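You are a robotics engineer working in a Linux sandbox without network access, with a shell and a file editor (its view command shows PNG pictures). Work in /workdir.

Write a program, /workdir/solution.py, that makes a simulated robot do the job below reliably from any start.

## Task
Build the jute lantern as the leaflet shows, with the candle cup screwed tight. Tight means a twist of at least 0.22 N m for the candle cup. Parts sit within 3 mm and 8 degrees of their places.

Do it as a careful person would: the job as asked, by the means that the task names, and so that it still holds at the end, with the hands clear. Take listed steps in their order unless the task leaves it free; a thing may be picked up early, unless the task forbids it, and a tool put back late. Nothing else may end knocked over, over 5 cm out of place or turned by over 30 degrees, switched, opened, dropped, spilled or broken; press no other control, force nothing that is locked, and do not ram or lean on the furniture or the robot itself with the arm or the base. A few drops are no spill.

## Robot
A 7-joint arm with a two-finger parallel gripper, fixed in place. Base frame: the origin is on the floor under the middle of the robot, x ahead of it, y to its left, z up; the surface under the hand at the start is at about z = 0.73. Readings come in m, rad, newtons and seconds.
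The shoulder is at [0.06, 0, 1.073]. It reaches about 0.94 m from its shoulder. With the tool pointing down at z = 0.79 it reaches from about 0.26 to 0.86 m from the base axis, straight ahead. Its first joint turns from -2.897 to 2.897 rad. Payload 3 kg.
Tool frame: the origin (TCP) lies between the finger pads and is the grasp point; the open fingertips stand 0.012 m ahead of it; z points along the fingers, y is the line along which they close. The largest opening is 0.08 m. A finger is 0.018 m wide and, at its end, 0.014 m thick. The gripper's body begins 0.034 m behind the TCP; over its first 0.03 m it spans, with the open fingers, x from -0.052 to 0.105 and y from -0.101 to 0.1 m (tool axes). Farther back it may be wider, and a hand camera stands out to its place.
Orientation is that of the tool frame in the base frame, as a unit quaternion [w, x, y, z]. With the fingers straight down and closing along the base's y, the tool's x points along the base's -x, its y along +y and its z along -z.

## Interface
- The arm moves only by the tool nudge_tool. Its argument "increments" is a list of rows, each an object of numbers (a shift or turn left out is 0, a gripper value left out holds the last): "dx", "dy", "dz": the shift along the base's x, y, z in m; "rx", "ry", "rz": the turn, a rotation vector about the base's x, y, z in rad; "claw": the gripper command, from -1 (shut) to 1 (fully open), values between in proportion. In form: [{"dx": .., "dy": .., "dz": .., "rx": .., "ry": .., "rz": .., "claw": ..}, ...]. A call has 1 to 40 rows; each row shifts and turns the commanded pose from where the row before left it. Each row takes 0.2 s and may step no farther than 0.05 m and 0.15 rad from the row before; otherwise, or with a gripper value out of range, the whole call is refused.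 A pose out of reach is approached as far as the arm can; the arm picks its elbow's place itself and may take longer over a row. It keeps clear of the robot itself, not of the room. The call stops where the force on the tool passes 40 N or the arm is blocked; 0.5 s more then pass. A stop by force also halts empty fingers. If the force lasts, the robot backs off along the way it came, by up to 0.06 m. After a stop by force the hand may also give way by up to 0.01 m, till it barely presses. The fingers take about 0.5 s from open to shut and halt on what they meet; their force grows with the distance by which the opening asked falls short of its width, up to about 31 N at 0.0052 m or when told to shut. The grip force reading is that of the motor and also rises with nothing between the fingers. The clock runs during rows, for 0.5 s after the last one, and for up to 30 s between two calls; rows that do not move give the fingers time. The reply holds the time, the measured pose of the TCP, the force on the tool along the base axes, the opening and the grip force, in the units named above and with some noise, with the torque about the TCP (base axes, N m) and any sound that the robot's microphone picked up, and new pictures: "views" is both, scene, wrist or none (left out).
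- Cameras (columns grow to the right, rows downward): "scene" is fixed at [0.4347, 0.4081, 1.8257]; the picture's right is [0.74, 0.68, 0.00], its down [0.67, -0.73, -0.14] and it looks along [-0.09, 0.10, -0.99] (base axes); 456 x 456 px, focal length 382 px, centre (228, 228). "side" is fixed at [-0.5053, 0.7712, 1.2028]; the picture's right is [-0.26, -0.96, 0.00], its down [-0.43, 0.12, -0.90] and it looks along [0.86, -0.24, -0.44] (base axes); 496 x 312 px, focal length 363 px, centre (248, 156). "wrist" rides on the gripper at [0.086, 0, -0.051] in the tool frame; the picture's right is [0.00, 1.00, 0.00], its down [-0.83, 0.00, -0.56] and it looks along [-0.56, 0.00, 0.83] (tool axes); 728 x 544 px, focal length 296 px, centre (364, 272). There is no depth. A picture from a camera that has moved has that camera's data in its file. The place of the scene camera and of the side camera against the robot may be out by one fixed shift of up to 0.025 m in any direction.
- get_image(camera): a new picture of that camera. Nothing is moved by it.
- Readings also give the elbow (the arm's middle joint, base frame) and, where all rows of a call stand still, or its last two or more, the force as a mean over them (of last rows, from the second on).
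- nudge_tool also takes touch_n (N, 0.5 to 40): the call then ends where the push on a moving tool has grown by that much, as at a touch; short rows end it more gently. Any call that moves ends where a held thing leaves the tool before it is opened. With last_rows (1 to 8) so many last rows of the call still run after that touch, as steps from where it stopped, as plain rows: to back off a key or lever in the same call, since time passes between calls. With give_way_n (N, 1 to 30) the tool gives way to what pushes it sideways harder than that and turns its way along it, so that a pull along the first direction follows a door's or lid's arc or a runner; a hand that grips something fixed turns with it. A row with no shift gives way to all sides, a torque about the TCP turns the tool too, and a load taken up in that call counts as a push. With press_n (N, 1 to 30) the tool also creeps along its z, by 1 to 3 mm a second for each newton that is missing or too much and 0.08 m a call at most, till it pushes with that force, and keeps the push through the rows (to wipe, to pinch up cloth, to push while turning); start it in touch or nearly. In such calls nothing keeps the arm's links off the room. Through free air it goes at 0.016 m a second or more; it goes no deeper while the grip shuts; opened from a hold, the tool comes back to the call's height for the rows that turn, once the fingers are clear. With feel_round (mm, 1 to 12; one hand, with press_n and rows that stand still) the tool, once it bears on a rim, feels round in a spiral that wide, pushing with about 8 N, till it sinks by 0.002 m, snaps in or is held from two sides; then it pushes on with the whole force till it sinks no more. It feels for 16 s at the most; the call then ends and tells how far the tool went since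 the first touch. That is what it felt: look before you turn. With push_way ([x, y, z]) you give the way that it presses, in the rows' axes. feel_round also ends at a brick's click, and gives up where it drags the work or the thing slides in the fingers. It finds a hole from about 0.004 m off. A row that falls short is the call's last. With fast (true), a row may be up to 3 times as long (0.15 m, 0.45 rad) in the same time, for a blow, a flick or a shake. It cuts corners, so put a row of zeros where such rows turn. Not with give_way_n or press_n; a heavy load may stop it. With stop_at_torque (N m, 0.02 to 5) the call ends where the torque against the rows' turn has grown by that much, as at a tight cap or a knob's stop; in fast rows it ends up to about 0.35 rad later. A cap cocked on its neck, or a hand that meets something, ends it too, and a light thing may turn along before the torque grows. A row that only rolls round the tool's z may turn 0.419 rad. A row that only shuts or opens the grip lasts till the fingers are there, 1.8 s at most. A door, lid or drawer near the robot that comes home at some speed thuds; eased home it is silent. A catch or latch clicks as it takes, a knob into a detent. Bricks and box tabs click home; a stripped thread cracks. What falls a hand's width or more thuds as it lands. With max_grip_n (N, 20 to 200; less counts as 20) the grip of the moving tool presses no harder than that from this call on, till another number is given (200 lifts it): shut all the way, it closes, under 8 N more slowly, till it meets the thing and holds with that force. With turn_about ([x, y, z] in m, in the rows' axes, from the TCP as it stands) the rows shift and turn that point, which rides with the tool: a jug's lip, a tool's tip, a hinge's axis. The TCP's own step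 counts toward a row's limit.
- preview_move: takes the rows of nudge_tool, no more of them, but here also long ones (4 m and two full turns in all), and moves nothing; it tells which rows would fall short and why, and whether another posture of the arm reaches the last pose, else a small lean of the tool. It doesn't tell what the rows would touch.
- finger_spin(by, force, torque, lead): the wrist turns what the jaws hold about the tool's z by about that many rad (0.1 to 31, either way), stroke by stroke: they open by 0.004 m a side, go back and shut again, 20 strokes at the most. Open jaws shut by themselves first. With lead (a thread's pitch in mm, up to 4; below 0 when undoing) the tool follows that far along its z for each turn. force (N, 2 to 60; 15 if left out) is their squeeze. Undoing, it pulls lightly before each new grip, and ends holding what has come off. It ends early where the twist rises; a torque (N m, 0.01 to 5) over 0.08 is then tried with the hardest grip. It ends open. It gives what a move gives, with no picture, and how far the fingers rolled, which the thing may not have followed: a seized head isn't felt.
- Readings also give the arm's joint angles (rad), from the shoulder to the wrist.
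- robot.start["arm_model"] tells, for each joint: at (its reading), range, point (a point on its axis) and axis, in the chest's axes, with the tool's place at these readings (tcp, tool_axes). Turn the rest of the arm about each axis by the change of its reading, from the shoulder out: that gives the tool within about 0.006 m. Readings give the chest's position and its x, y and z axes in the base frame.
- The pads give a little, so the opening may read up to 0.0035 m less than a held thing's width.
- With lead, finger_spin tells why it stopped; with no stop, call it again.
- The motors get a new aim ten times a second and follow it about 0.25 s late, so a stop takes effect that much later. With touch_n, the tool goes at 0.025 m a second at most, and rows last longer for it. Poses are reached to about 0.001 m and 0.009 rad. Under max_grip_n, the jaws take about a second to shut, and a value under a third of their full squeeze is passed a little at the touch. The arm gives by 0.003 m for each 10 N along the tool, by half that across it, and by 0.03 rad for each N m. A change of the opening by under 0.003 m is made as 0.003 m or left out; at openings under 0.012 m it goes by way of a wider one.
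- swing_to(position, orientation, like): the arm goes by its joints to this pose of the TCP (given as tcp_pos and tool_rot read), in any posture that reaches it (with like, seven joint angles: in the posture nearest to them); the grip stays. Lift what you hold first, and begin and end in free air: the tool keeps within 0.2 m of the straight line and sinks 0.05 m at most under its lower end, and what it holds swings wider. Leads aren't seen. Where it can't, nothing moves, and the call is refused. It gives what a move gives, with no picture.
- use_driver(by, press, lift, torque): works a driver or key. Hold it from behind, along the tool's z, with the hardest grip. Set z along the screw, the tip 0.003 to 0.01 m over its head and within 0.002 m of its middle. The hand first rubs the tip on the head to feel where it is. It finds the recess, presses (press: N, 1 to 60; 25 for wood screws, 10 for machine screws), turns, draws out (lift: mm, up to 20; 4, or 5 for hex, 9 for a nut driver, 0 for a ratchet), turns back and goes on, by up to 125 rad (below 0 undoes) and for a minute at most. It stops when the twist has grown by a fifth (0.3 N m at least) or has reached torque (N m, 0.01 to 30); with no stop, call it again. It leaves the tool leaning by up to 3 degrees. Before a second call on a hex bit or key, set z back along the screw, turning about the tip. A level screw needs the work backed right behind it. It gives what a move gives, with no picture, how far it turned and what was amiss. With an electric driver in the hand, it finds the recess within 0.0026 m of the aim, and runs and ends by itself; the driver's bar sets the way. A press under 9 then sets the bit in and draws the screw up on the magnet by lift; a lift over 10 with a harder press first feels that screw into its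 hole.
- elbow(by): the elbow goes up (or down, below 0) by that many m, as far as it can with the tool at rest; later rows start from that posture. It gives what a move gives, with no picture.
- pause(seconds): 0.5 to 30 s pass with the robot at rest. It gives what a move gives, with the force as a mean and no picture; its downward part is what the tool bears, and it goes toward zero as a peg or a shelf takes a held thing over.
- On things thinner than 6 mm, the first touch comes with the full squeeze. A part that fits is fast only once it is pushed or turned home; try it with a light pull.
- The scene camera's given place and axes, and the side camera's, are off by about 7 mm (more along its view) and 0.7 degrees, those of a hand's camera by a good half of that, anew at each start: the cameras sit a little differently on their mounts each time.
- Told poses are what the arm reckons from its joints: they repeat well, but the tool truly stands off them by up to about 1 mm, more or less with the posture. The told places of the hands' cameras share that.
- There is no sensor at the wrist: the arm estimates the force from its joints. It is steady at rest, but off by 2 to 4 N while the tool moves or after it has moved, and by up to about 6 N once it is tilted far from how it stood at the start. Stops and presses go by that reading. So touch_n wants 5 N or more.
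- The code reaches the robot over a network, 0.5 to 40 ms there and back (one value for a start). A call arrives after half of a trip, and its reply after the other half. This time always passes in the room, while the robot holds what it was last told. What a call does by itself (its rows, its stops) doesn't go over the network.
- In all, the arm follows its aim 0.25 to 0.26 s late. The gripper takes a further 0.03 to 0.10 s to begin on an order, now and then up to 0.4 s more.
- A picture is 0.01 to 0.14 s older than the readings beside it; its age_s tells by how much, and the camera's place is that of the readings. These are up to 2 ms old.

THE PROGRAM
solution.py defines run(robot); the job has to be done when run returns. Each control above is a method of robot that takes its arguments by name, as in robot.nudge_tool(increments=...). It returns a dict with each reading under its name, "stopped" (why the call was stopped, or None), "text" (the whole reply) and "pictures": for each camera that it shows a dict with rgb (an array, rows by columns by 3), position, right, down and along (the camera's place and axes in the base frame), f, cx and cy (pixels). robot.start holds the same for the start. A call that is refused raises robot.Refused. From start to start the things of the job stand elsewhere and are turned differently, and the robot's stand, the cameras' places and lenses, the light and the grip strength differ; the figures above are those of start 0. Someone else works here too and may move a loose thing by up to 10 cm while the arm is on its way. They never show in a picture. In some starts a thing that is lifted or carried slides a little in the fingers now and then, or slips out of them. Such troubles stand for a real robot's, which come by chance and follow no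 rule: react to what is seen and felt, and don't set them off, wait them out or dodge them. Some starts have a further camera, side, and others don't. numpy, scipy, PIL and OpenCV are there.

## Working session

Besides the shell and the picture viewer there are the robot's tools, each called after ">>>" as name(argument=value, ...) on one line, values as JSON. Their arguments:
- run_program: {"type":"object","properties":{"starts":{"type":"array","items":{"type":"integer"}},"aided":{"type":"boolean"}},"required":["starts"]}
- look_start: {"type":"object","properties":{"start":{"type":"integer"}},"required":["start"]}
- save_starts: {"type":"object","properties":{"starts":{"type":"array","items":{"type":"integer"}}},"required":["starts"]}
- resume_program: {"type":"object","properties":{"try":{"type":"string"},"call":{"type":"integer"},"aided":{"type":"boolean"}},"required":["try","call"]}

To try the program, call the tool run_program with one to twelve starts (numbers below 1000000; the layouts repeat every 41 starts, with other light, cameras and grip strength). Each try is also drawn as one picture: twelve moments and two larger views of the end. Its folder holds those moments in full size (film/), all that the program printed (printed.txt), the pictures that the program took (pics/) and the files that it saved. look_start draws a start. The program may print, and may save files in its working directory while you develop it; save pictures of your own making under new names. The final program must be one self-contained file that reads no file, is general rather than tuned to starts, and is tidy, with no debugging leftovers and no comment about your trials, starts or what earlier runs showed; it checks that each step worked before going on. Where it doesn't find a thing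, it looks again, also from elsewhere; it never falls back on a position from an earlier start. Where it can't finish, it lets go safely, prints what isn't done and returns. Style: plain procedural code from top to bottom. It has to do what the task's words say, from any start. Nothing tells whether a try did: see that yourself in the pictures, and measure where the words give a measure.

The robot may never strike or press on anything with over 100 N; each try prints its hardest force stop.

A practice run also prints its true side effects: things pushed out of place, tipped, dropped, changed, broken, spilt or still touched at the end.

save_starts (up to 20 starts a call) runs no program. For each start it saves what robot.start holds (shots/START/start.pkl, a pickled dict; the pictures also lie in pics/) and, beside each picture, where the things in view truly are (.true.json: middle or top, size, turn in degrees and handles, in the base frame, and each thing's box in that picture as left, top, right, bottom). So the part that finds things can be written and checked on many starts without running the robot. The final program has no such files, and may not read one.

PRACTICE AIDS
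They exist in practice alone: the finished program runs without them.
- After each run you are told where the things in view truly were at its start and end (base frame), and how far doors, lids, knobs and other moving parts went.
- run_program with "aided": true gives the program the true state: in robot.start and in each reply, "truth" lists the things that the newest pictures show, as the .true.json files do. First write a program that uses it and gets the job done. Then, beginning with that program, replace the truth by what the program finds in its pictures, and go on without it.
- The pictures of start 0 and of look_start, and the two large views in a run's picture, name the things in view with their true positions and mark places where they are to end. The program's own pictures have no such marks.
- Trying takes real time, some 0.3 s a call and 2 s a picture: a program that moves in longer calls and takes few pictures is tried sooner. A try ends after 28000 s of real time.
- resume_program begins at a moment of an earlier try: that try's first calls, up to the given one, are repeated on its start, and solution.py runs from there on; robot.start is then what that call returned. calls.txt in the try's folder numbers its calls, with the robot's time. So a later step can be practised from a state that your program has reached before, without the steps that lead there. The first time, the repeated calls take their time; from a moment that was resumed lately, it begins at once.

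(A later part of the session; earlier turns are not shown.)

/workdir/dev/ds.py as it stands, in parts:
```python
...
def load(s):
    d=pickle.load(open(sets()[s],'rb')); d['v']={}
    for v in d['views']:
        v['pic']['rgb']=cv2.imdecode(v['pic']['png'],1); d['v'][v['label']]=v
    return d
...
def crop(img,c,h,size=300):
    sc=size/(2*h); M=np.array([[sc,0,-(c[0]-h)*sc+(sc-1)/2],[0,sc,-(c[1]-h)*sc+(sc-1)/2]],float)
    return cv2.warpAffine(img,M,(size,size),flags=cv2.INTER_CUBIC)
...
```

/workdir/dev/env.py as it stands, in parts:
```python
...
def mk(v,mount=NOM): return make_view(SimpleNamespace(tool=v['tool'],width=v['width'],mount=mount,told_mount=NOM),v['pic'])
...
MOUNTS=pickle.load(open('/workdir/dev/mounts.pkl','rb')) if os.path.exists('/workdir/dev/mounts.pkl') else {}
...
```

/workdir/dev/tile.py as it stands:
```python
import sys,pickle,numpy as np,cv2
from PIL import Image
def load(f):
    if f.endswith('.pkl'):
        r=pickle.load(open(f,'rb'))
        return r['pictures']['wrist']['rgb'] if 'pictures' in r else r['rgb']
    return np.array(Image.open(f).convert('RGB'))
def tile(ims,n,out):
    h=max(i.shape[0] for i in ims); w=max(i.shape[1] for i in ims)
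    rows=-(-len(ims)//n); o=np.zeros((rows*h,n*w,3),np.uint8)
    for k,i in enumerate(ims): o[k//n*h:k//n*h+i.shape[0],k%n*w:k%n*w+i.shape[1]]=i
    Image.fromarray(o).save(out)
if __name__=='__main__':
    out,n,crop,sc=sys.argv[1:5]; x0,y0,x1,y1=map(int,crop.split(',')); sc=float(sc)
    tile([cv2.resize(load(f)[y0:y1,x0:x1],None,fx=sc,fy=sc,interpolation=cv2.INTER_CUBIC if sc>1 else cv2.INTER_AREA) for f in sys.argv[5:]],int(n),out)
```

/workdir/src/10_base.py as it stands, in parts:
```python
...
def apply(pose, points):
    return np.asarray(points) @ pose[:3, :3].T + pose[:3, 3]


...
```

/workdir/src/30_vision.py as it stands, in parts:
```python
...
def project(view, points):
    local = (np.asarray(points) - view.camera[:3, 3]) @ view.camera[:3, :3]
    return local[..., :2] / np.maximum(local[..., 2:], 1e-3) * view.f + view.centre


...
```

```bash
cd /workdir; cat dev/ds.py; cat dev/t_f2.py; echo ------; cat dev/t_leaf.py; echo ------; cat dev/t_find.py; ls runs/019_start2; python -c "
import pickle
d=pickle.load(open('shots/0/start.pkl','rb'))
print(d.keys()); print(d['arm_model'])"
```

```text
import pickle,glob,cv2,numpy as np,sys
from PIL import Image
sys.path.insert(0,'/workdir/dev')
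from tile import tile
np.set_printoptions(suppress=True,linewidth=200,precision=4)
def sets():
    o={}
    for f in sorted(glob.glob('/workdir/runs/*/data.pkl')): o[int(f.split('start')[1].split('/')[0])]=f
    return o
def load(s):
    d=pickle.load(open(sets()[s],'rb')); d['v']={}
    for v in d['views']:
        v['pic']['rgb']=cv2.imdecode(v['pic']['png'],1); d['v'][v['label']]=v
    return d
def nominal(v):
    p=v['pic']; A=np.array([p['right'],p['down'],p['along']]).T; return np.array(p['position']),A
def pr(v,X):
    P,A=nominal(v); q=(np.array(X)-P)@A; return q[:2]/q[2]*v['pic']['f']+[364,272]
def crop(img,c,h,size=300):
    sc=size/(2*h); M=np.array([[sc,0,-(c[0]-h)*sc+(sc-1)/2],[0,sc,-(c[1]-h)*sc+(sc-1)/2]],float)
    return cv2.warpAffine(img,M,(size,size),flags=cv2.INTER_CUBIC)
FEET={0:(.35,.52,-45),1:(.343,-.315,-135),5:(.385,.414,-45),6:(.565,.12,-90),8:(.615,.17,-90),9:(.315,.414,-45),11:(.465,.22,-90)}
from t_find import *
ims=[]
for s in sorted(sets()):
    d=load(s); v=mk(d['v']['survey']); w=SimpleNamespace(hue=np.array([.17,.25]))
    c=v.camera[:3,3]*[1,1,0]+UP*TABLE; f=[]
    for p in scan(v,FOOT,c,.3,12):
        p,q=fit([v],FOOT.form,p,[.004,.004,.005,0,0,0],(4,3,2,2))
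        rod=hue_of(v,apply(p,np.linspace([0,0,.04],[0,0,.13],20)))-hue_of(v,apply(p,FOOT.paint))
        f.append((round(q*likeness(w,v,FOOT,p),2),rod.round(2).tolist(),round(np.linalg.norm(p[:2,3]-feet[s][:2,3]),3)))
    print(s,[tuple(map(lambda a:a if isinstance(a,list) else float(a),x)) for x in sorted(f)[::-1][:3]])
    js=np.array([x['joints'] for x in d['views']]); print('    min j4',js[:,3].min())
    if s in(4,10,12,2):
        v=mk(d['v']['board1'],MOUNTS[s])
        for t in d['parts']:
            if kind(t)=='disc': ims.append(crop(v.rgb,project(v,t['centre']),32,250).clip(0,255).astype(np.uint8))
tile(ims,6,'v/a.png')
------
from env import *
import time
feet=pickle.load(open('dev/feet.pkl','rb')); ims=[]; out={}
for s in sorted(sets()):
    d=load(s); V=[mk(d['v'][k]) for k in('survey','board0','board1','footA0','footB1','footA2','footB3','footA4')]
    w=SimpleNamespace(mount=NOM); t=time.time(); P=calibrate(w,V,feet[s][:3,3]*[1,1,0]+UP*.75); out[s]=P
    m=np.linalg.inv(MOUNTS[s])@w.mount
    y=np.round(yaw_of(feet[s][:3,:3])/(np.pi/4))*np.pi/4
    Q=apply(np.linalg.inv(upright(feet[s][:3,3],y)),P)
    print(s,len(P),round(time.time()-t,1),(m[:3,3]*1000).round(2),(turn_of(m[:3,:3])*1000).round(1))
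    im=np.full((330,560,3),255,np.uint8)
    for q in Q:
        cv2.circle(im,(int(180+q[0]*350),int(200-q[1]*350)),1,(255,0,0) if q[2]>.04 else (0,0,255),-1)
        cv2.circle(im,(int(400+q[1]*350),int(320-q[2]*350)),1,(0,128,0),-1)
    ims.append(im)
pickle.dump(out,open('/tmp/clouds.pkl','wb'))
tile(ims[:9],3,'v/a.png')
------
from env import *
import time
feet=pickle.load(open('dev/feet.pkl','rb'))
K=dict(brown=BROWN,red=RED,yellow=YELLOW,white=WHITE,disc=DISC,floor=FLOOR,cup=CUP,candle=CANDLE,panel=PANEL,roof=ROOF)
if __name__=='__main__':
  R={}; t0=time.time()
  for s in sorted(sets()):
    d=load(s); V=[mk(d['v'][k],MOUNTS[s]) for k in('survey','board0','board1')]
    w=SimpleNamespace(hue=hue_of(V[0],apply(feet[s],FOOT.paint)))
    for n,k in K.items():
        if len(sys.argv)>1 and n not in sys.argv[1:]: continue
        b=n in('brown','red','yellow','white','disc'); v=V[1+b]; c=apply(upright(d['board']['centre'],np.radians(d['board']['yaw'])),[-.6*b,0,0]); c[2]=BOARD
        f=spot(w,v,k,c,.26,20 if n=='panel' else 14); T=[t for t in d['parts'] if kind(t)==n]
        e=np.array([[np.linalg.norm(p[:2,3]-t['centre'][:2]) for t in T] for q,p in f]).reshape(-1,len(T))
        tr=[max([q for (q,p),x in zip(f,e[:,i]) if x<.008],default=0) for i in range(len(T))]
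        fa=max([(q,p[:2,3].round(3).tolist()) for (q,p),x in zip(f,e) if x.min()>.008],default=(0,0))
        R.setdefault(n,[]).append((min(tr),fa[0]))
        if min(tr)<fa[0]+.1: print(s,n,np.round(tr,2),fa,[kind(t) for t in d['parts'] if fa[0] and np.linalg.norm(np.subtract(t['centre'][:2],fa[1]))<.06])
  for n in R: a=np.array(R[n]); print(n,'true',np.sort(a[:,0]).round(2),'false',np.sort(a[:,1]).round(2)[-5:])
  print(time.time()-t0)
calls.txt
data.pkl
film
film.png
pics
printed.txt
solution.py
dict_keys(['stopped', 'text', 't', 'tcp_pos', 'tool_rot', 'force', 'ft_torque', 'grip_width', 'finger_force', 'joint angles', 'elbow', 'chest position', 'chest axes', 'pictures', 'arm_model'])
{'at': [0.80041, -0.16616, 0.00105, 2.46947, -0.00017, 0.83811, 0.80146], 'range': [[-2.86234, 2.86234], [-1.72788, 1.72788], [-2.86234, 2.86234], [0.10472, 3.03687], [-2.86234, 2.86234], [-0.57596, 3.12414], [-3.64774, 2.07694]], 'point': [[0.06, 0.0, 0.0], [0.06, 0.0, 0.0], [0.0236, -0.0375, 0.3116], [0.0802, 0.0209, 0.3253], [0.3172, 0.2656, 0.1299], [0.3172, 0.2656, 0.1299], [0.3785, 0.3288, 0.0229]], 'axis': [[0.0, 0.0, 1.0], [-0.7176, 0.6965, 0.0], [-0.1152, -0.1187, 0.9862], [-0.7183, 0.6957, -0.0002], [0.5174, 0.534, -0.6687], [-0.7184, 0.6956, -0.0003], [0.0004, 0.0, -1.0]], 'slides': [False, False, False, False, False, False, False], 'tcp': [0.3785, 0.3288, -0.0771], 'tool_axes': [[-1.0, -0.0001, -0.0004], [-0.0001, 1.0, 0.0], [0.0004, 0.0, -1.0]]}
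```

View /workdir/start0/pics/000_scene.png

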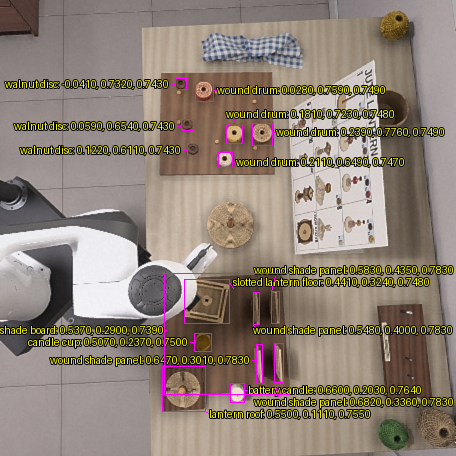

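View /workdir/start0/pics/000_wrist.png

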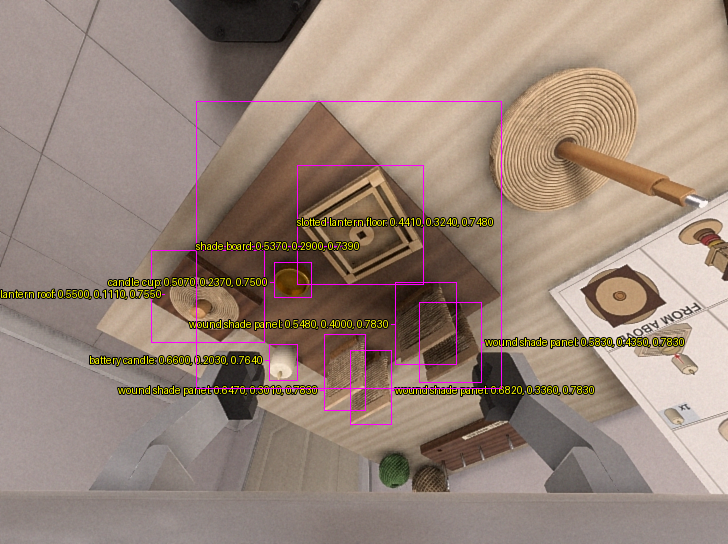

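```bash
cd /workdir; cat > /tmp/a.py <<'E'
import json,glob,numpy as np,collections,pickle
for s in range(20):
    T=[]
    for f in glob.glob(f'shots/{s}/pics/*.true.json'):
        t=json.load(open(f)); t=t['things'] if isinstance(t,dict) else t
        T+=t
    far={}
    for t in T:
        if 'board' in t['name']: continue
        r=np.hypot(t['centre'][0]-.06,t['centre'][1]); n=t['name'].split()[-1]
        far.setdefault(n,[]).append(r)
    p=pickle.load(open(f'shots/{s}/start.pkl','rb')); sc=p['pictures']['scene']
    b=[t['yaw'] for t in T if 'board' in t['name']]
    print(s,' '.join(f'{n}:{min(v):.2f}-{max(v):.2f}' for n,v in sorted(far.items())),'| right',round(np.degrees(np.arctan2(sc['right'][1],sc['right'][0]))),b[:1],p['chest position'],np.round(p['tcp_pos'][2],2))
E
python /tmp/a.py; grep -h -i -A3 "cup" runs/01[0-6]*/printed.txt | head -40
```

```text
0 candle:0.63-0.63 cup:0.51-0.51 disc:0.61-0.74 drum:0.67-0.80 floor:0.50-0.50 panel:0.63-0.71 roof:0.50-0.50 | right 43 [-45.0] [0.0001, 0.0, 1.073] 1.0
1 candle:0.49-0.49 cup:0.60-0.60 disc:0.37-0.44 drum:0.45-0.62 floor:0.39-0.39 panel:0.52-0.64 roof:0.53-0.53 | right 103 [-136.0] [-0.0001, -0.0, 1.073] 1.07
2 candle:0.52-0.52 cup:0.47-0.47 disc:0.50-0.66 drum:0.54-0.76 floor:0.33-0.33 panel:0.54-0.62 roof:0.41-0.41 | right 135 [-49.0] [-0.0001, 0.0001, 1.0728] 1.08
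3 candle:0.58-0.58 cup:0.53-0.53 disc:0.52-0.68 drum:0.64-0.76 floor:0.40-0.40 panel:0.58-0.66 roof:0.46-0.46 | right -24 [-43.0] [0.0002, 0.0, 1.073] 1.05
4 candle:0.43-0.43 cup:0.51-0.51 disc:0.52-0.70 drum:0.54-0.72 floor:0.33-0.33 panel:0.49-0.57 roof:0.41-0.41 | right 108 [-90.0] [0.0001, -0.0, 1.0731] 1.02
5 candle:0.50-0.50 cup:0.57-0.57 disc:0.50-0.63 drum:0.57-0.77 floor:0.43-0.43 foot:0.53-0.53 panel:0.60-0.70 roof:0.50-0.50 | right -57 [] [0.0, 0.0001, 1.0732] 1.0
6 candle:0.54-0.54 cup:0.50-0.50 disc:0.60-0.66 drum:0.53-0.69 floor:0.41-0.41 foot:0.52-0.52 panel:0.57-0.65 roof:0.54-0.54 | right -104 [] [0.0001, -0.0, 1.073] 1.08
7 candle:0.69-0.69 cup:0.56-0.56 disc:0.61-0.70 drum:0.70-0.84 floor:0.44-0.44 panel:0.63-0.70 roof:0.58-0.58 | right 3 [-45.0] [0.0, 0.0001, 1.0731] 1.07
8 candle:0.54-0.54 cup:0.56-0.56 disc:0.67-0.78 drum:0.55-0.73 floor:0.41-0.41 foot:0.58-0.58 panel:0.60-0.68 roof:0.56-0.56 | right -63 [] [0.0, 0.0001, 1.0729] 1.02
9 candle:0.47-0.47 cup:0.45-0.45 disc:0.47-0.63 drum:0.55-0.74 floor:0.34-0.34 foot:0.49-0.49 panel:0.52-0.62 roof:0.52-0.52 | right 169 [] [0.0002, -0.0001, 1.0729] 1.05
10 candle:0.47-0.47 cup:0.47-0.47 disc:0.56-0.76 drum:0.62-0.72 floor:0.33-0.33 panel:0.51-0.57 roof:0.35-0.35 | right -131 [-90.0] [0.0001, -0.0, 1.0728] 0.99
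11 candle:0.43-0.43 cup:0.40-0.40 disc:0.60-0.69 drum:0.52-0.82 floor:0.26-0.26 foot:0.46-0.46 panel:0.45-0.53 roof:0.33-0.33 | right 63 [] [0.0, 0.0, 1.0732] 1.01
12 candle:0.56-0.56 cup:0.56-0.56 disc:0.56-0.71 drum:0.64-0.76 floor:0.50-0.50 panel:0.62-0.69 roof:0.44-0.44 | right -81 [-94.0] [0.0001, -0.0001, 1.0728] 0.98
13 candle:0.70-0.70 cup:0.54-0.54 disc:0.62-0.67 drum:0.56-0.85 floor:0.45-0.45 panel:0.63-0.72 roof:0.52-0.52 | right -64 [-45.0] [-0.0, -0.0, 1.0729] 0.99
14 candle:0.65-0.65 cup:0.49-0.49 disc:0.53-0.57 drum:0.40-0.71 floor:0.36-0.36 panel:0.53-0.64 roof:0.45-0.45 | right -96 [-45.0] [-0.0001, 0.0001, 1.073] 1.04
15 candle:0.48-0.48 cup:0.57-0.57 disc:0.54-0.61 drum:0.60-0.75 floor:0.45-0.45 panel:0.61-0.70 roof:0.60-0.60 | right -103 [-92.0] [0.0002, -0.0001, 1.073] 1.0
16 candle:0.67-0.67 cup:0.56-0.56 disc:0.48-0.65 drum:0.56-0.74 floor:0.42-0.42 foot:0.51-0.51 panel:0.59-0.68 roof:0.48-0.48 | right -121 [] [-0.0, -0.0, 1.0729] 1.07
17 candle:0.51-0.51 cup:0.39-0.39 disc:0.58-0.67 drum:0.51-0.74 floor:0.27-0.27 panel:0.45-0.55 roof:0.43-0.43 | right 70 [-92.0] [-0.0001, -0.0002, 1.073] 1.0
18 candle:0.56-0.56 cup:0.65-0.65 disc:0.50-0.68 drum:0.49-0.61 floor:0.43-0.43 foot:0.53-0.53 panel:0.61-0.71 roof:0.52-0.52 | right -28 [] [-0.0, 0.0001, 1.0729] 1.01
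19 candle:0.52-0.52 cup:0.42-0.42 disc:0.45-0.55 drum:0.50-0.66 floor:0.30-0.30 panel:0.48-0.59 roof:0.39-0.39 | right -124 [-89.0] [-0.0001, 0.0001, 1.0731] 1.05
```

```bash
cd /workdir; cat dev/lib2.py | head -150; for r in runs/01[1-6]*; do echo == $r; tail -n 32 $r/solution.py | cut -c1-220 | tail -n 22; done | head -150
```

```text
import numpy as np, pickle
from scipy.spatial.transform import Rotation as Rot
np.set_printoptions(suppress=True,linewidth=200,precision=4)
def rot_of(q): return Rot.from_quat([q[1],q[2],q[3],q[0]]).as_matrix()
def down(yaw,pitch=0.0):
    return Rot.from_euler('z',yaw).as_matrix()@Rot.from_euler('y',-pitch).as_matrix()@np.diag([-1.,1,-1])
class A:
    def __init__(s,robot):
        s.r=robot; s.last=robot.start; s.sync()
    def sync(s): s.cp=s.pos(); s.cR=s.R()
    def pos(s): return np.array(s.last['tcp_pos'])
    def R(s): return rot_of(s.last['tool_rot'])
    def show(s,t):
        l=s.last; print(t,l['t'],l['tcp_pos'],np.round(Rot.from_matrix(s.R()@s.cR.T).as_rotvec(),3),l['force'],l['ft_torque'],l['grip_width'],l['finger_force'],(l['stopped'] or '')[:70],[(k,v) for k,v in l.items() if not k.startswith('stopped') and k not in ('stopped', 'text', 't', 'tcp_pos', 'tool_rot', 'force', 'ft_torque', 'grip_width', 'finger_force', 'joint angles', 'elbow', "joints allow a turn about the tool's z of", 'chest position', 'chest axes','pictures','truth','arm_model')])
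    def go(s,p,R=None,step=0.04,rstep=0.14,w=None,**kw):
        R=s.cR if R is None else R
        d=np.array(p)-s.cp; v=Rot.from_matrix(R@s.cR.T).as_rotvec()
        n=int(max(1,np.ceil(np.linalg.norm(d)/step),np.ceil(np.linalg.norm(v)/rstep)))
        row=dict(zip(('dx','dy','dz','rx','ry','rz'),map(float,np.r_[d,v]/n)))
        if w is not None: row['claw']=w/.04-1
        s.cp=np.array(p,float); s.cR=R
        while n>0:
            s.last=s.r.nudge_tool(increments=[row]*min(n,40),**kw); n-=40
            if s.last['stopped']: s.show('STOP'); s.cp=s.pos(); break
        return s.last
    def z(s,z,**kw): return s.go([s.cp[0],s.cp[1],z],**kw)
    def grip(s,w,n=1,**kw):
        s.last=s.r.nudge_tool(increments=[{'claw':w/.04-1}]*n,**kw); return s.last
    def snap(s,name,cam='wrist'):
        r=s.r.get_image(camera=cam); r['last']={k:v for k,v in s.last.items() if k!='pictures'}
        pickle.dump(r,open(name+'.pkl','wb')); return r
== runs/011_start0
            if s.last['stopped']: s.show('STOP'); s.cp=s.pos(); break
        return s.last
    def z(s,z,**kw): return s.go([s.cp[0],s.cp[1],z],**kw)
    def grip(s,w,n=1,**kw):
        s.last=s.r.nudge_tool(increments=[{'claw':w/.04-1}]*n,**kw); return s.last
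    def snap(s,name,cam='wrist'):
        r=s.r.get_image(camera=cam); r['last']={k:v for k,v in s.last.items() if k!='pictures'}
        pickle.dump(r,open(name+'.pkl','wb')); return r
def run(robot):
    a=A(robot)
    def yaw(): R=a.R(); return np.arctan2(-R[1,0],-R[0,0])
    def st(t,T): print(t,round(yaw(),3),T,round(np.mean(T),2),a.last['tcp_pos'][2],a.last.get('heard'),[(t['yaw']) for t in a.last.get('truth',[]) if t['name'] in('candle cup','lantern foot')])
    a.go(a.cp,down(2.2))
    for i in range(2):
        T=[]
        for k in range(6): a.last=robot.nudge_tool(increments=[{'rz':-.02}]); T.append(a.last['ft_torque'][2])
        st('free',T)
    a.grip(0)
    for i in range(14):
        T=[]
        for k in range(5): a.last=robot.nudge_tool(increments=[{'rz':-.02}],**({'views':'wrist'} if k==4 else {})); T.append(a.last['ft_torque'][2])
        st('tight',T)
== runs/012_start0
        return s.last
    def z(s,z,**kw): return s.go([s.cp[0],s.cp[1],z],**kw)
    def grip(s,w,n=1,**kw):
        s.last=s.r.nudge_tool(increments=[{'claw':w/.04-1}]*n,**kw); return s.last
    def snap(s,name,cam='wrist'):
        r=s.r.get_image(camera=cam); r['last']={k:v for k,v in s.last.items() if k!='pictures'}
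        pickle.dump(r,open(name+'.pkl','wb')); return r
def run(robot):
    a=A(robot)
    def yaw(): R=a.R(); return np.arctan2(-R[1,0],-R[0,0])
    def st(t,T): print(t,round(yaw(),3),round(np.mean(T),2),round(np.max(T),2),a.last['grip_width'],a.last['tcp_pos'][2],[(t['yaw']) for t in a.last.get('truth',[]) if t['name'] in('candle cup','lantern foot')])
    a.go(a.cp,down(2.2))
    for i in range(2):
        T=[]
        for k in range(6): a.last=robot.nudge_tool(increments=[{'rz':-.02}]); T.append(a.last['ft_torque'][2])
    a.grip(0)
    for i in range(26):
        T=[]
        for k in range(5):
            a.last=robot.nudge_tool(increments=[{'rz':-.02}],**({'views':'wrist'} if k==4 else {})); T.append(a.last['ft_torque'][2])
            if a.last.get('heard') or a.last['stopped']: print(a.last.get('heard'),a.last['stopped'])
        st('tight',T)
== runs/013_start0
        pickle.dump(r,open(name+'.pkl','wb')); return r
def run(robot):
    a=A(robot)
    y=np.radians(44); S=np.array([0.3497,0.5198])
    a.go([*S,1.0],down(y)); a.snap('cup')
    a.go([0.659,0.2025,1.0],down(y-.9),w=.056); a.z(.81); a.snap('k0'); a.z(.772,touch_n=6); a.grip(0); a.show('grip'); a.snap('k1')
    a.z(.98); a.go([*S,.98],down(y)); a.snap('k2'); a.z(.95); a.z(.92,touch_n=5,step=.003); a.show('down'); a.snap('k3'); a.grip(.05); a.z(1.0); a.snap('k4')
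    P=[(0.5484,0.3990),(0.5836,0.4342),(0.6474,0.3000),(0.6826,0.3352)]
    for i,p in enumerate(P):
        a.go([*p,1.02],down(-np.pi/4),w=.022); a.z(.85); a.snap(f'q{i}0'); a.z(.822,touch_n=6); a.grip(0); a.show('grip'); a.snap(f'q{i}1')
        a.z(1.07); n=y+[0,np.pi,np.pi/2,-np.pi/2][i]; yy=y-np.pi/2 if i<2 else y
        t=S+.042*np.array([np.cos(n),np.sin(n)])
        a.go([*t,1.07],down(yy)); a.z(.976); a.show('over'); a.snap(f'q{i}2')
        a.z(.95,touch_n=5,step=.003); a.show('down')
        if a.pos()[2]>.965:
            a.last=robot.nudge_tool(increments=[{}]*5,press_n=8,feel_round=3); a.show('feel'); a.cp=a.pos()
            a.z(.95,touch_n=5,step=.003); a.show('down')
        a.snap(f'q{i}3'); a.grip(.02); a.z(1.02); a.snap(f'q{i}4')
    a.go([*S,1.05],down(y)); a.snap('r0')
    a.go([0.551,0.111,1.05],down(-np.pi/4),w=.04); a.z(.81); a.snap('r1'); a.z(.772,touch_n=6); a.grip(0); a.show('grip'); a.snap('r2')
    a.z(1.05); a.snap('r3'); a.go([*S,1.05],down(y)); a.snap('r4'); a.snap('r4s','side')
    a.z(1.01); a.snap('r5'); a.z(.97,touch_n=5,step=.003); a.show('down'); a.snap('r6'); a.grip(.04); a.z(1.08); a.snap('r7'); a.snap('r7s','side')
== runs/014_start0
        s.cp=np.array(p,float); s.cR=R
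        while n>0:
            s.last=s.r.nudge_tool(increments=[row]*min(n,40),**kw); n-=40
            if s.last['stopped']: s.show('STOP'); s.cp=s.pos(); break
        return s.last
    def z(s,z,**kw): return s.go([s.cp[0],s.cp[1],z],**kw)
    def grip(s,w,n=1,**kw):
        s.last=s.r.nudge_tool(increments=[{'claw':w/.04-1}]*n,**kw); return s.last
    def snap(s,name,cam='wrist'):
        r=s.r.get_image(camera=cam); r['last']={k:v for k,v in s.last.items() if k!='pictures'}
        pickle.dump(r,open(name+'.pkl','wb')); return r
def run(robot):
    a=A(robot)
    y=np.radians(44); S=np.array([0.3497,0.5198])
    P=[(0.5484,0.3990),(0.5836,0.4342),(0.6474,0.3000),(0.6826,0.3352)]
    for i,(p,zg,st) in enumerate(zip(P,(.812,.822,.812,.822),(.04,.015,.04,.04))):
        a.go([*p,1.02],down(-np.pi/4),w=.022); a.z(.85); a.z(zg,touch_n=6); a.grip(0); a.show('grip'); a.snap(f'q{i}0')
        a.z(.84,step=st); a.show('up1'); a.snap(f'q{i}1')
        a.z(1.07,step=st); a.show('up2'); a.snap(f'q{i}2')
        a.go([.45,.4,1.07],step=st); a.show('mv'); a.snap(f'q{i}3')
        a.go([*p,1.07],step=st); a.z(.85,step=st); a.show('back'); a.snap(f'q{i}4')
        a.z(zg,touch_n=6); a.show('down'); a.grip(.02); a.z(1.02)
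== runs/015_start0
    def snap(s,name,cam='wrist'):
        r=s.r.get_image(camera=cam); r['last']={k:v for k,v in s.last.items() if k!='pictures'}
        pickle.dump(r,open(name+'.pkl','wb')); return r
def run(robot):
    a=A(robot)
    y=np.pi/4; S=[0.3497,0.5196]
    def showoff(n):
        a.z(1.05); a.go([0.3,0.45,1.1],down(1.0)); a.go([0,0.55,1.1],down(2.0)); a.go([-0.15,0.6,1.1],down(2.7))
        a.go([-0.27,0.69,1.1],down(2.8,1.75)); a.show('s'); a.snap(n+'0','side')
        a.go([-0.27,0.69,1.1],down(2.8,1.2)); a.snap(n+'1','side')
        a.go([-0.27,0.69,1.16],down(2.8,.2)); a.snap(n+'2','side')
        a.go([-0.15,0.6,1.1],down(2.7)); a.go([0,0.55,1.1],down(2.0)); a.go([0.3,0.45,1.1],down(1.0))
    a.go([0.551,0.111,1.0],down(y-.8),w=.04); a.z(.81); a.z(.770,touch_n=6); a.grip(0); showoff('roof')
    a.go([0.53,0.13,1.0],down(y-.8)); a.z(.81); a.z(.765,touch_n=6); a.show('set'); a.grip(.04); a.z(.95)
    a.go([0.507,0.2365,.95],down(y-.5),w=.06); a.z(.79); a.z(.758,touch_n=8); a.grip(0); showoff('cup')
    a.go([0.507,0.2365,.95],down(y-.5)); a.z(.79); a.z(.755,touch_n=6); a.grip(.06); a.z(.98)
    for p,d,h,yaw,zg in [((0.239,0.776),.058,.022,y+.6,.757),((0.028,0.759),.052,.022,y+1.0,.7515),((0.181,0.723),.046,.02,y+.3,.761)]:
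        a.go([*p,0.98],down(yaw),w=d+.014); a.z(.79); a.z(zg,touch_n=8)
        for k in (.001,.002,.003,.004,.006,.05):
            a.grip(d+.008); a.grip(d-k,4); print(d,k,a.last['grip_width'],a.last['finger_force'])
        a.grip(d+.008); a.grip(0,3,max_grip_n=20); print('max20',a.last['grip_width'],a.last['finger_force'])
        a.grip(d+.014,max_grip_n=200); a.z(.98)
== runs/016_start0
    def grip(s,w,n=1,**kw):
        s.last=s.r.nudge_tool(increments=[{'claw':w/.04-1}]*n,**kw); return s.last
    def snap(s,name,cam='wrist'):
        r=s.r.get_image(camera=cam); r['last']={k:v for k,v in s.last.items() if k!='pictures'}
        pickle.dump(r,open(name+'.pkl','wb')); return r
def run(robot):
    a=A(robot); F=np.array([0.3495,0.5207]); yaw=0.8
    R=down(yaw); a.go([0.378,0.329,1.0],R); 
    res=[]
    def probe(x,y):
        p=F-(R@np.array([x,y,0]))[:2]
        a.go([p[0],p[1],0.93]); a.z(0.872)
        r=robot.nudge_tool(increments=[{'dz':-0.003}]*18,touch_n=6); a.last=r
        z=r['tcp_pos'][2]; a.cp=np.array([p[0],p[1],z]) 
        print('P %.3f %.3f  h=%.4f %s'%(x,y,0.896-z,'hit' if r['stopped'] else '-'),r['force'])
        a.cp=a.pos(); a.z(0.93)
    for y in (0,0.03,0.06,0.085,0.1,-0.03,-0.06,-0.085):
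        for x in (-0.056,-0.046,-0.036,-0.026,0.026,0.036,0.046,0.06,0.08,0.1):
            if abs(y)>0.05 and x>0.05: continue
            probe(x,y)
    for x,y in((0,0),(0,.085),(0,.095),(0,.105),(0,-.095),(0,-.105),(.08,.015),(.08,-.015),(.11,0),(.07,0),(.09,0)): probe(x,y)
    a.go([0.3,0.45,1.0],down(0.8)); a.snap('s1','side'); a.go([0.3,0.45,1.0],down(2.3)); a.snap('s2','side')
```

```bash
cd /workdir; cat > dev/t_ten.py <<'E'
from env import *
feet=pickle.load(open('dev/feet.pkl','rb')); ims=[]
for s in (0,2,5):
    d=load(s)
    for k in ('footB0','footB1','footB2','footA1','footA2'):
        v=mk(d['v'][k],MOUNTS[s]); c=project(v,apply(feet[s],[0,0,.148]))
        ims.append(crop(v.rgb,c,48,300).clip(0,255).astype(np.uint8))
tile(ims,5,'v/a.png')
E
python dev/t_ten.py
```

```text
(no output)
```

View /workdir/v/a.png

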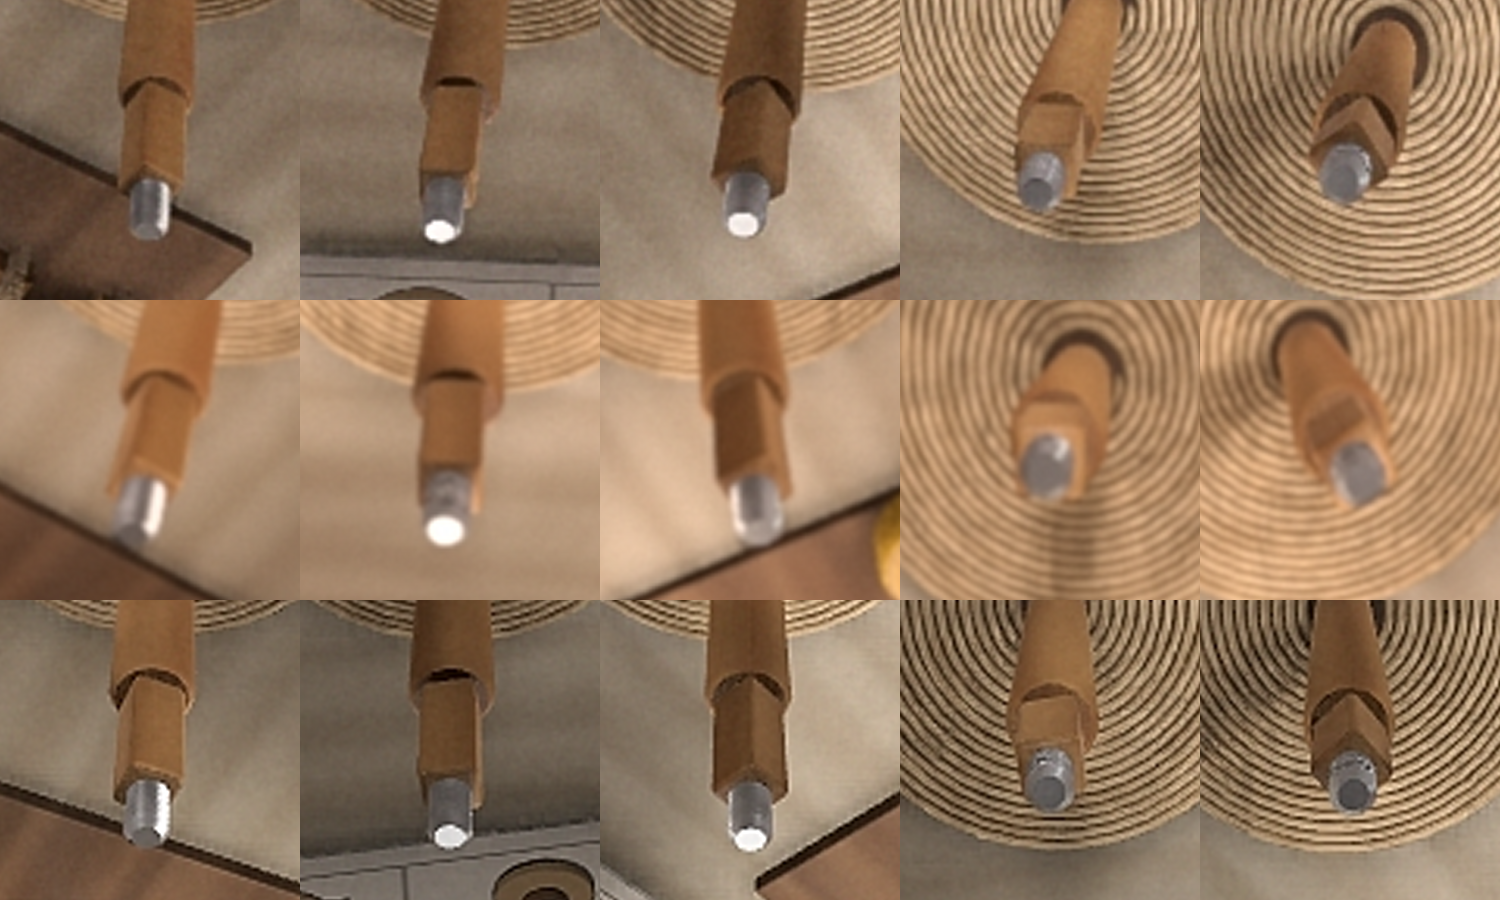

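```bash
cd /workdir; for r in 008 009 010 011 012; do echo == $r; cat runs/${r}_start0/printed.txt | cut -c1-420 | tail -n 30; done; for r in 008 009 010; do sed -n '/^def run/,$p' runs/${r}_start0/solution.py | cut -c1-240; done
```

```text
== 008
spin 229.4 [0.3493, 0.5211, 0.9096] [-0.002  0.005 -2.545] [1.2, 0.7, 1.4] [-0.05, 0.18, -0.02] 0.0437 17.9 the arm has no room for the strokes [('fingers rolled', 0.0), ('strokes', 3)]
t: 229.4
tcp_pos: [0.3493, 0.5211, 0.9096]
tool_rot: [-0.002, 0.77, 0.637, 0.0]
force: [1.2, 0.7, 1.4]
ft_torque: [-0.05, 0.18, -0.02]
grip_width: 0.0437
finger_force: 17.9
joint angles: [2.236, 1.648, -1.705, 1.932, 1.599, 1.726, 2.07]
elbow: [-0.0699, 0.299, 1.0599]
chest position: [0.0001, 0.0, 1.073]
chest axes: [[1.0, 0.0, 0.0], [0.0, 1.0, 0.0], [0.0, 0.0, 1.0]]
fingers rolled: 0.0
strokes: 3
stopped: the arm has no room for the strokes
spin 251.9 [0.3493, 0.5211, 0.9096] [-0.002  0.005 -2.545] [1.3, 0.6, 1.6] [-0.06, 0.2, -0.02] 0.0437 18.6 the arm has no room for the strokes [('fingers rolled', 0.0), ('strokes', 3)]
t: 251.9
tcp_pos: [0.3493, 0.5211, 0.9096]
tool_rot: [-0.002, 0.77, 0.637, 0.0]
force: [1.3, 0.6, 1.6]
ft_torque: [-0.06, 0.2, -0.02]
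grip_width: 0.0437
finger_force: 18.6
joint angles: [2.236, 1.648, -1.705, 1.932, 1.599, 1.726, 2.07]
elbow: [-0.0699, 0.299, 1.0599]
chest position: [0.0001, 0.0, 1.073]
chest axes: [[1.0, 0.0, 0.0], [0.0, 1.0, 0.0], [0.0, 0.0, 1.0]]
fingers rolled: 0.0
strokes: 3
stopped: the arm has no room for the strokes
== 009
spin 183.6 [0.3498, 0.5199, 0.9084] [ 0.001 -0.006 -0.024] [1.2, 0.9, 0.7] [-0.13, 0.06, -0.06] 0.0669 0.1  [('mean force', [1.09, 1.04, 0.82]), ('fingers rolled', 6.301), ('strokes', 3)]
[0.778, 0.365, 0.295, 2.046, -0.159, 0.75, 0.904]
spin 212.2 [0.3499, 0.5199, 0.9075] [ 0.003 -0.004 -0.04 ] [-0.7, 2.2, 0.6] [-0.23, -0.14, -0.06] 0.0669 0.1  [('mean force', [-0.79, 1.98, 0.55]), ('fingers rolled', 6.301), ('strokes', 3)]
[0.778, 0.367, 0.293, 2.044, -0.155, 0.75, 0.918]
spin 241.4 [0.3496, 0.5196, 0.9057] [ 0.006 -0.001 -0.072] [1.5, 2.3, 2.1] [-0.18, 0.05, -0.1] 0.0669 0.1  [('mean force', [1.48, 2.36, 2.04]), ('fingers rolled', 6.301), ('strokes', 3)]
[0.784, 0.368, 0.286, 2.047, -0.15, 0.744, 0.946]
spin 270.1 [0.3498, 0.5197, 0.9045] [ 0.001 -0.01  -0.093] [1.2, 2.3, 1.4] [-0.18, 0.06, 0.0] 0.0669 0.1  [('mean force', [1.16, 2.26, 1.27]), ('fingers rolled', 6.301), ('strokes', 3)]
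[0.792, 0.372, 0.279, 2.046, -0.159, 0.744, 0.972]
spin 284.2 [0.3502, 0.5194, 0.9045] [ 0.    -0.009 -0.778] [-0.4, 1.3, -0.1] [-0.07, -0.11, -0.06] 0.0665 0.0 the twist at the wrist rose to the torque asked for [('mean force', [-0.36, 1.36, -0.02]), ('fingers rolled', 0.471), ('strokes', 2)]
[0.892, 0.363, 0.176, 2.046, -0.099, 0.74, 1.618]
== 010
tight 0.758 0.03 [2.3, 2.0, 0.9] [0.3499, 0.52, 0.9046] None None [('candle c', -46.0), ('lantern ', -46.0)]
tight 0.743 0.19 [1.9, 1.5, 0.9] [0.3499, 0.52, 0.9047] None None [('candle c', -46.0), ('lantern ', -46.0)]
tight 0.73 0.19 [2.6, 1.3, 1.0] [0.3499, 0.52, 0.9047] None None [('candle c', -47.0), ('lantern ', -46.0)]
tight 0.718 0.21 [2.7, 0.6, 1.2] [0.3499, 0.52, 0.9047] None None [('candle c', -48.0), ('lantern ', -46.0)]
tight 0.702 0.31 [2.3, 1.0, 1.3] [0.35, 0.52, 0.9047] None None [('candle c', -48.0), ('lantern ', -46.0)]
tight 0.683 0.19 [2.8, 1.2, 0.9] [0.35, 0.52, 0.9047] None None [('candle c', -49.0), ('lantern ', -46.0)]
tight 0.673 0.06 [3.0, 0.7, 1.1] [0.35, 0.52, 0.9046] None None [('candle c', -49.0), ('lantern ', -46.0)]
tight 0.658 0.19 [2.6, 1.1, 1.3] [0.35, 0.52, 0.9046] None None [('candle c', -50.0), ('lantern ', -46.0)]
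tight 0.645 0.08 [2.4, 1.1, 1.3] [0.35, 0.52, 0.9046] None None [('candle c', -50.0), ('lantern ', -46.0)]
tight 0.624 0.04 [2.3, 1.3, 1.3] [0.35, 0.52, 0.9046] None None [('candle c', -51.0), ('lantern ', -46.0)]
tight 0.614 0.01 [2.5, 1.2, 0.7] [0.35, 0.52, 0.9046] None None [('candle c', -51.0), ('lantern ', -46.0)]
tight 0.599 0.3 [2.6, 0.9, 0.4] [0.35, 0.52, 0.9046] None None [('candle c', -52.0), ('lantern ', -46.0)]
tight 0.58 0.29 [2.1, 1.7, 0.9] [0.35, 0.52, 0.9046] None None [('candle c', -52.0), ('lantern ', -46.0)]
tight 0.57 0.38 [1.8, 1.6, 0.5] [0.35, 0.52, 0.9046] None None [('candle c', -52.0), ('lantern ', -46.0)]
loose 0.571 0.08 [0.7, 2.3, 0.7] [0.35, 0.52, 0.9046] None None [('candle c', -52.0), ('lantern ', -46.0)]
loose 0.584 0.07 [2.3, 1.6, 0.5] [0.35, 0.52, 0.9046] None None [('candle c', -51.0), ('lantern ', -46.0)]
loose 0.599 -0.11 [0.8, 1.4, 1.4] [0.35, 0.52, 0.9046] None None [('candle c', -51.0), ('lantern ', -46.0)]
loose 0.611 -0.36 [2.6, 1.1, 0.8] [0.35, 0.52, 0.9046] None None [('candle c', -50.0), ('lantern ', -46.0)]
loose 0.628 -0.16 [2.2, 1.2, 0.7] [0.35, 0.52, 0.9046] None None [('candle c', -49.0), ('lantern ', -46.0)]
loose 0.643 0.07 [0.8, 1.0, 0.6] [0.35, 0.52, 0.9046] None None [('candle c', -48.0), ('lantern ', -46.0)]
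loose 0.656 -0.25 [0.7, 1.3, 0.6] [0.35, 0.52, 0.9046] None None [('candle c', -47.0), ('lantern ', -46.0)]
loose 0.674 -0.31 [1.3, 1.9, 1.1] [0.35, 0.52, 0.9046] None None [('candle c', -46.0), ('lantern ', -46.0)]
loose 0.688 -0.09 [2.1, 1.6, 0.6] [0.35, 0.52, 0.9046] None None [('candle c', -46.0), ('lantern ', -46.0)]
loose 0.704 -0.11 [2.1, 1.4, 0.8] [0.35, 0.52, 0.9046] None None [('candle c', -45.0), ('lantern ', -46.0)]
loose 0.718 -0.02 [1.8, 2.2, 0.7] [0.35, 0.52, 0.9046] None None [('candle c', -44.0), ('lantern ', -46.0)]
loose 0.73 -0.1 [2.5, 0.8, 0.8] [0.35, 0.5201, 0.9046] None None [('candle c', -43.0), ('lantern ', -46.0)]
loose 0.752 -0.1 [2.0, -0.2, 0.4] [0.35, 0.5201, 0.9046] None None [('candle c', -42.0), ('lantern ', -46.0)]
loose 0.769 -0.11 [2.6, 0.6, 0.0] [0.3499, 0.5201, 0.9046] None None [('candle c', -41.0), ('lantern ', -46.0)]
loose 0.784 -0.14 [2.1, 1.1, 0.1] [0.3499, 0.5201, 0.9046] None None [('candle c', -40.0), ('lantern ', -46.0)]
loose 0.795 -0.12 [2.2, 0.9, -0.1] [0.3499, 0.5201, 0.9046] None None [('candle c', -40.0), ('lantern ', -46.0)]
== 011
free 2.078 [-0.01, -0.05, 0.02, -0.02, -0.08, -0.05] -0.03 0.905 None [-43.0, -46.0]
free 1.962 [-0.02, -0.06, -0.02, -0.05, -0.11, -0.14] -0.07 0.9051 None [-43.0, -46.0]
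tight 1.862 [0.05, 0.05, 0.0, -0.06, -0.02] 0.0 0.9051 None [-49.0, -46.0]
tight 1.758 [0.09, 0.18, 0.27, 0.21, 0.11] 0.17 0.905 None [-55.0, -46.0]
tight 1.66 [0.13, 0.1, 0.2, 0.22, 0.1] 0.15 0.905 None [-60.0, -46.0]
tight 1.565 [0.18, 0.21, 0.27, 0.11, 0.36] 0.23 0.905 None [-66.0, -46.0]
tight 1.472 [0.36, 0.15, 0.39, 0.52, 0.63] 0.41 0.905 None [-70.0, -46.0]
tight 1.371 [0.39, 0.44, 0.6, 0.39, 0.56] 0.48 0.905 None [-73.0, -46.0]
tight 1.27 [0.46, 0.56, 0.44, 0.51, 0.47] 0.49 0.905 None [-74.0, -46.0]
tight 1.165 [0.38, 0.38, 0.33, 0.3, 0.33] 0.34 0.9049 None [-75.0, -46.0]
tight 1.062 [0.2, 0.05, 0.05, -0.14, 0.2] 0.07 0.9049 None [-75.0, -46.0]
tight 0.968 [0.4, 0.51, 0.11, 0.39, 0.52] 0.39 0.9048 None [-79.0, -47.0]
tight 0.863 [0.44, 0.12, 0.2, 0.53, 0.14] 0.29 0.9048 None [-85.0, -48.0]
tight 0.754 [0.31, 0.3, 0.43, 0.14, -0.03] 0.23 0.9047 None [-91.0, -50.0]
tight 0.66 [0.44, -0.03, 0.09, 0.14, 0.1] 0.15 0.9045 None [-96.0, -51.0]
tight 0.561 [-0.04, -0.06, 0.05, 0.0, 0.4] 0.07 0.9045 None [-102.0, -52.0]
== 012
tight 1.862 0.04 0.1 0.0433 0.9051 [-49.0, -46.0]
tight 1.765 0.25 0.4 0.0433 0.9051 [-54.0, -46.0]
tight 1.666 0.2 0.38 0.0433 0.9051 [-60.0, -46.0]
tight 1.565 0.24 0.33 0.0433 0.9051 [-65.0, -46.0]
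tight 1.466 0.3 0.48 0.0433 0.9051 [-71.0, -46.0]
tight 1.371 0.43 0.55 0.0437 0.9051 [-74.0, -46.0]
tight 1.27 0.43 0.55 0.0437 0.9048 [-77.0, -46.0]
tight 1.165 0.42 0.5 0.0433 0.9048 [-77.0, -46.0]
tight 1.056 0.19 0.31 0.0429 0.9048 [-78.0, -46.0]
tight 0.959 0.18 0.33 0.0426 0.9047 [-80.0, -46.0]
tight 0.86 0.39 0.48 0.0426 0.9047 [-85.0, -48.0]
tight 0.762 0.23 0.37 0.0426 0.9046 [-91.0, -49.0]
tight 0.658 0.2 0.34 0.0426 0.9045 [-97.0, -50.0]
tight 0.555 0.11 0.22 0.0426 0.9045 [-102.0, -52.0]
tight 0.452 0.12 0.2 0.0426 0.9044 [-108.0, -53.0]
tight 0.358 0.08 0.26 0.0426 0.9044 [-114.0, -55.0]
tight 0.259 0.14 0.18 0.0426 0.9045 [-120.0, -58.0]
tight 0.156 0.04 0.11 0.0426 0.9044 [-125.0, -58.0]
tight 0.058 0.08 0.21 0.0426 0.9044 [-131.0, -59.0]
tight -0.036 0.17 0.25 0.0422 0.9041 [-137.0, -61.0]
tight -0.142 0.17 0.27 0.0426 0.9043 [-143.0, -63.0]
tight -0.247 0.23 0.31 0.0426 0.9042 [-148.0, -65.0]
tight -0.344 0.19 0.33 0.0426 0.9043 [-154.0, -67.0]
tight -0.444 0.18 0.37 0.0426 0.9043 [-160.0, -69.0]
tight -0.543 0.26 0.38 0.0426 0.9042 [-165.0, -72.0]
tight -0.641 0.32 0.47 0.0426 0.9046 [-171.0, -75.0]
def run(robot):
    a=A(robot)
    y=np.pi/4; S=[0.3497,0.5198]
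    a.cR=down(y)
    a.go([*S,.9145]); a.show('go')
    a.last=robot.nudge_tool(increments=[{}]*5,press_n=6); a.show('press'); a.cp=a.pos()
    for i in range(6):
        a.last=robot.nudge_tool(increments=[{'rz':-.1}]*5,press_n=5,stop_at_torque=.3); a.show('turn')
    a.snap('t0')
    for i in range(4):
        a.last=robot.finger_spin(by=6.3,force=20,torque=0.3,lead=1.0); a.show('spin'); print(a.last['text'])
    a.snap('t1')
def run(robot):
    a=A(robot)
    for i in range(7):
        a.last=robot.finger_spin(by=6.3,force=20,torque=0.3,lead=1.0); a.show('spin'); print(a.last['joint angles'])
        if a.last['stopped']: break
    a.snap('t1')
def run(robot):
    a=A(robot)
    def yaw(): R=a.R(); return np.arctan2(-R[1,0],-R[0,0])
    def st(t): print(t,round(yaw(),3),a.last['ft_torque'][2],a.last['force'],a.last['tcp_pos'],a.last.get('heard'),a.last['stopped'],[(t['name'][:8],t['yaw']) for t in a.last.get('truth',[]) if t['name'] in('candle cup','lantern foot')])
    a.go(a.cp,down(0.9))
    for i in range(5):
        a.last=robot.nudge_tool(increments=[{'rz':-.02},{},{},{}]); st('free')
    a.grip(0); st('grip')
    for i in range(16):
        a.last=robot.nudge_tool(increments=[{'rz':-.015},{},{},{}],views='wrist'); st('tight')
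    for i in range(16):
        a.last=robot.nudge_tool(increments=[{'rz':.015},{},{},{}],views='wrist'); st('loose')
```

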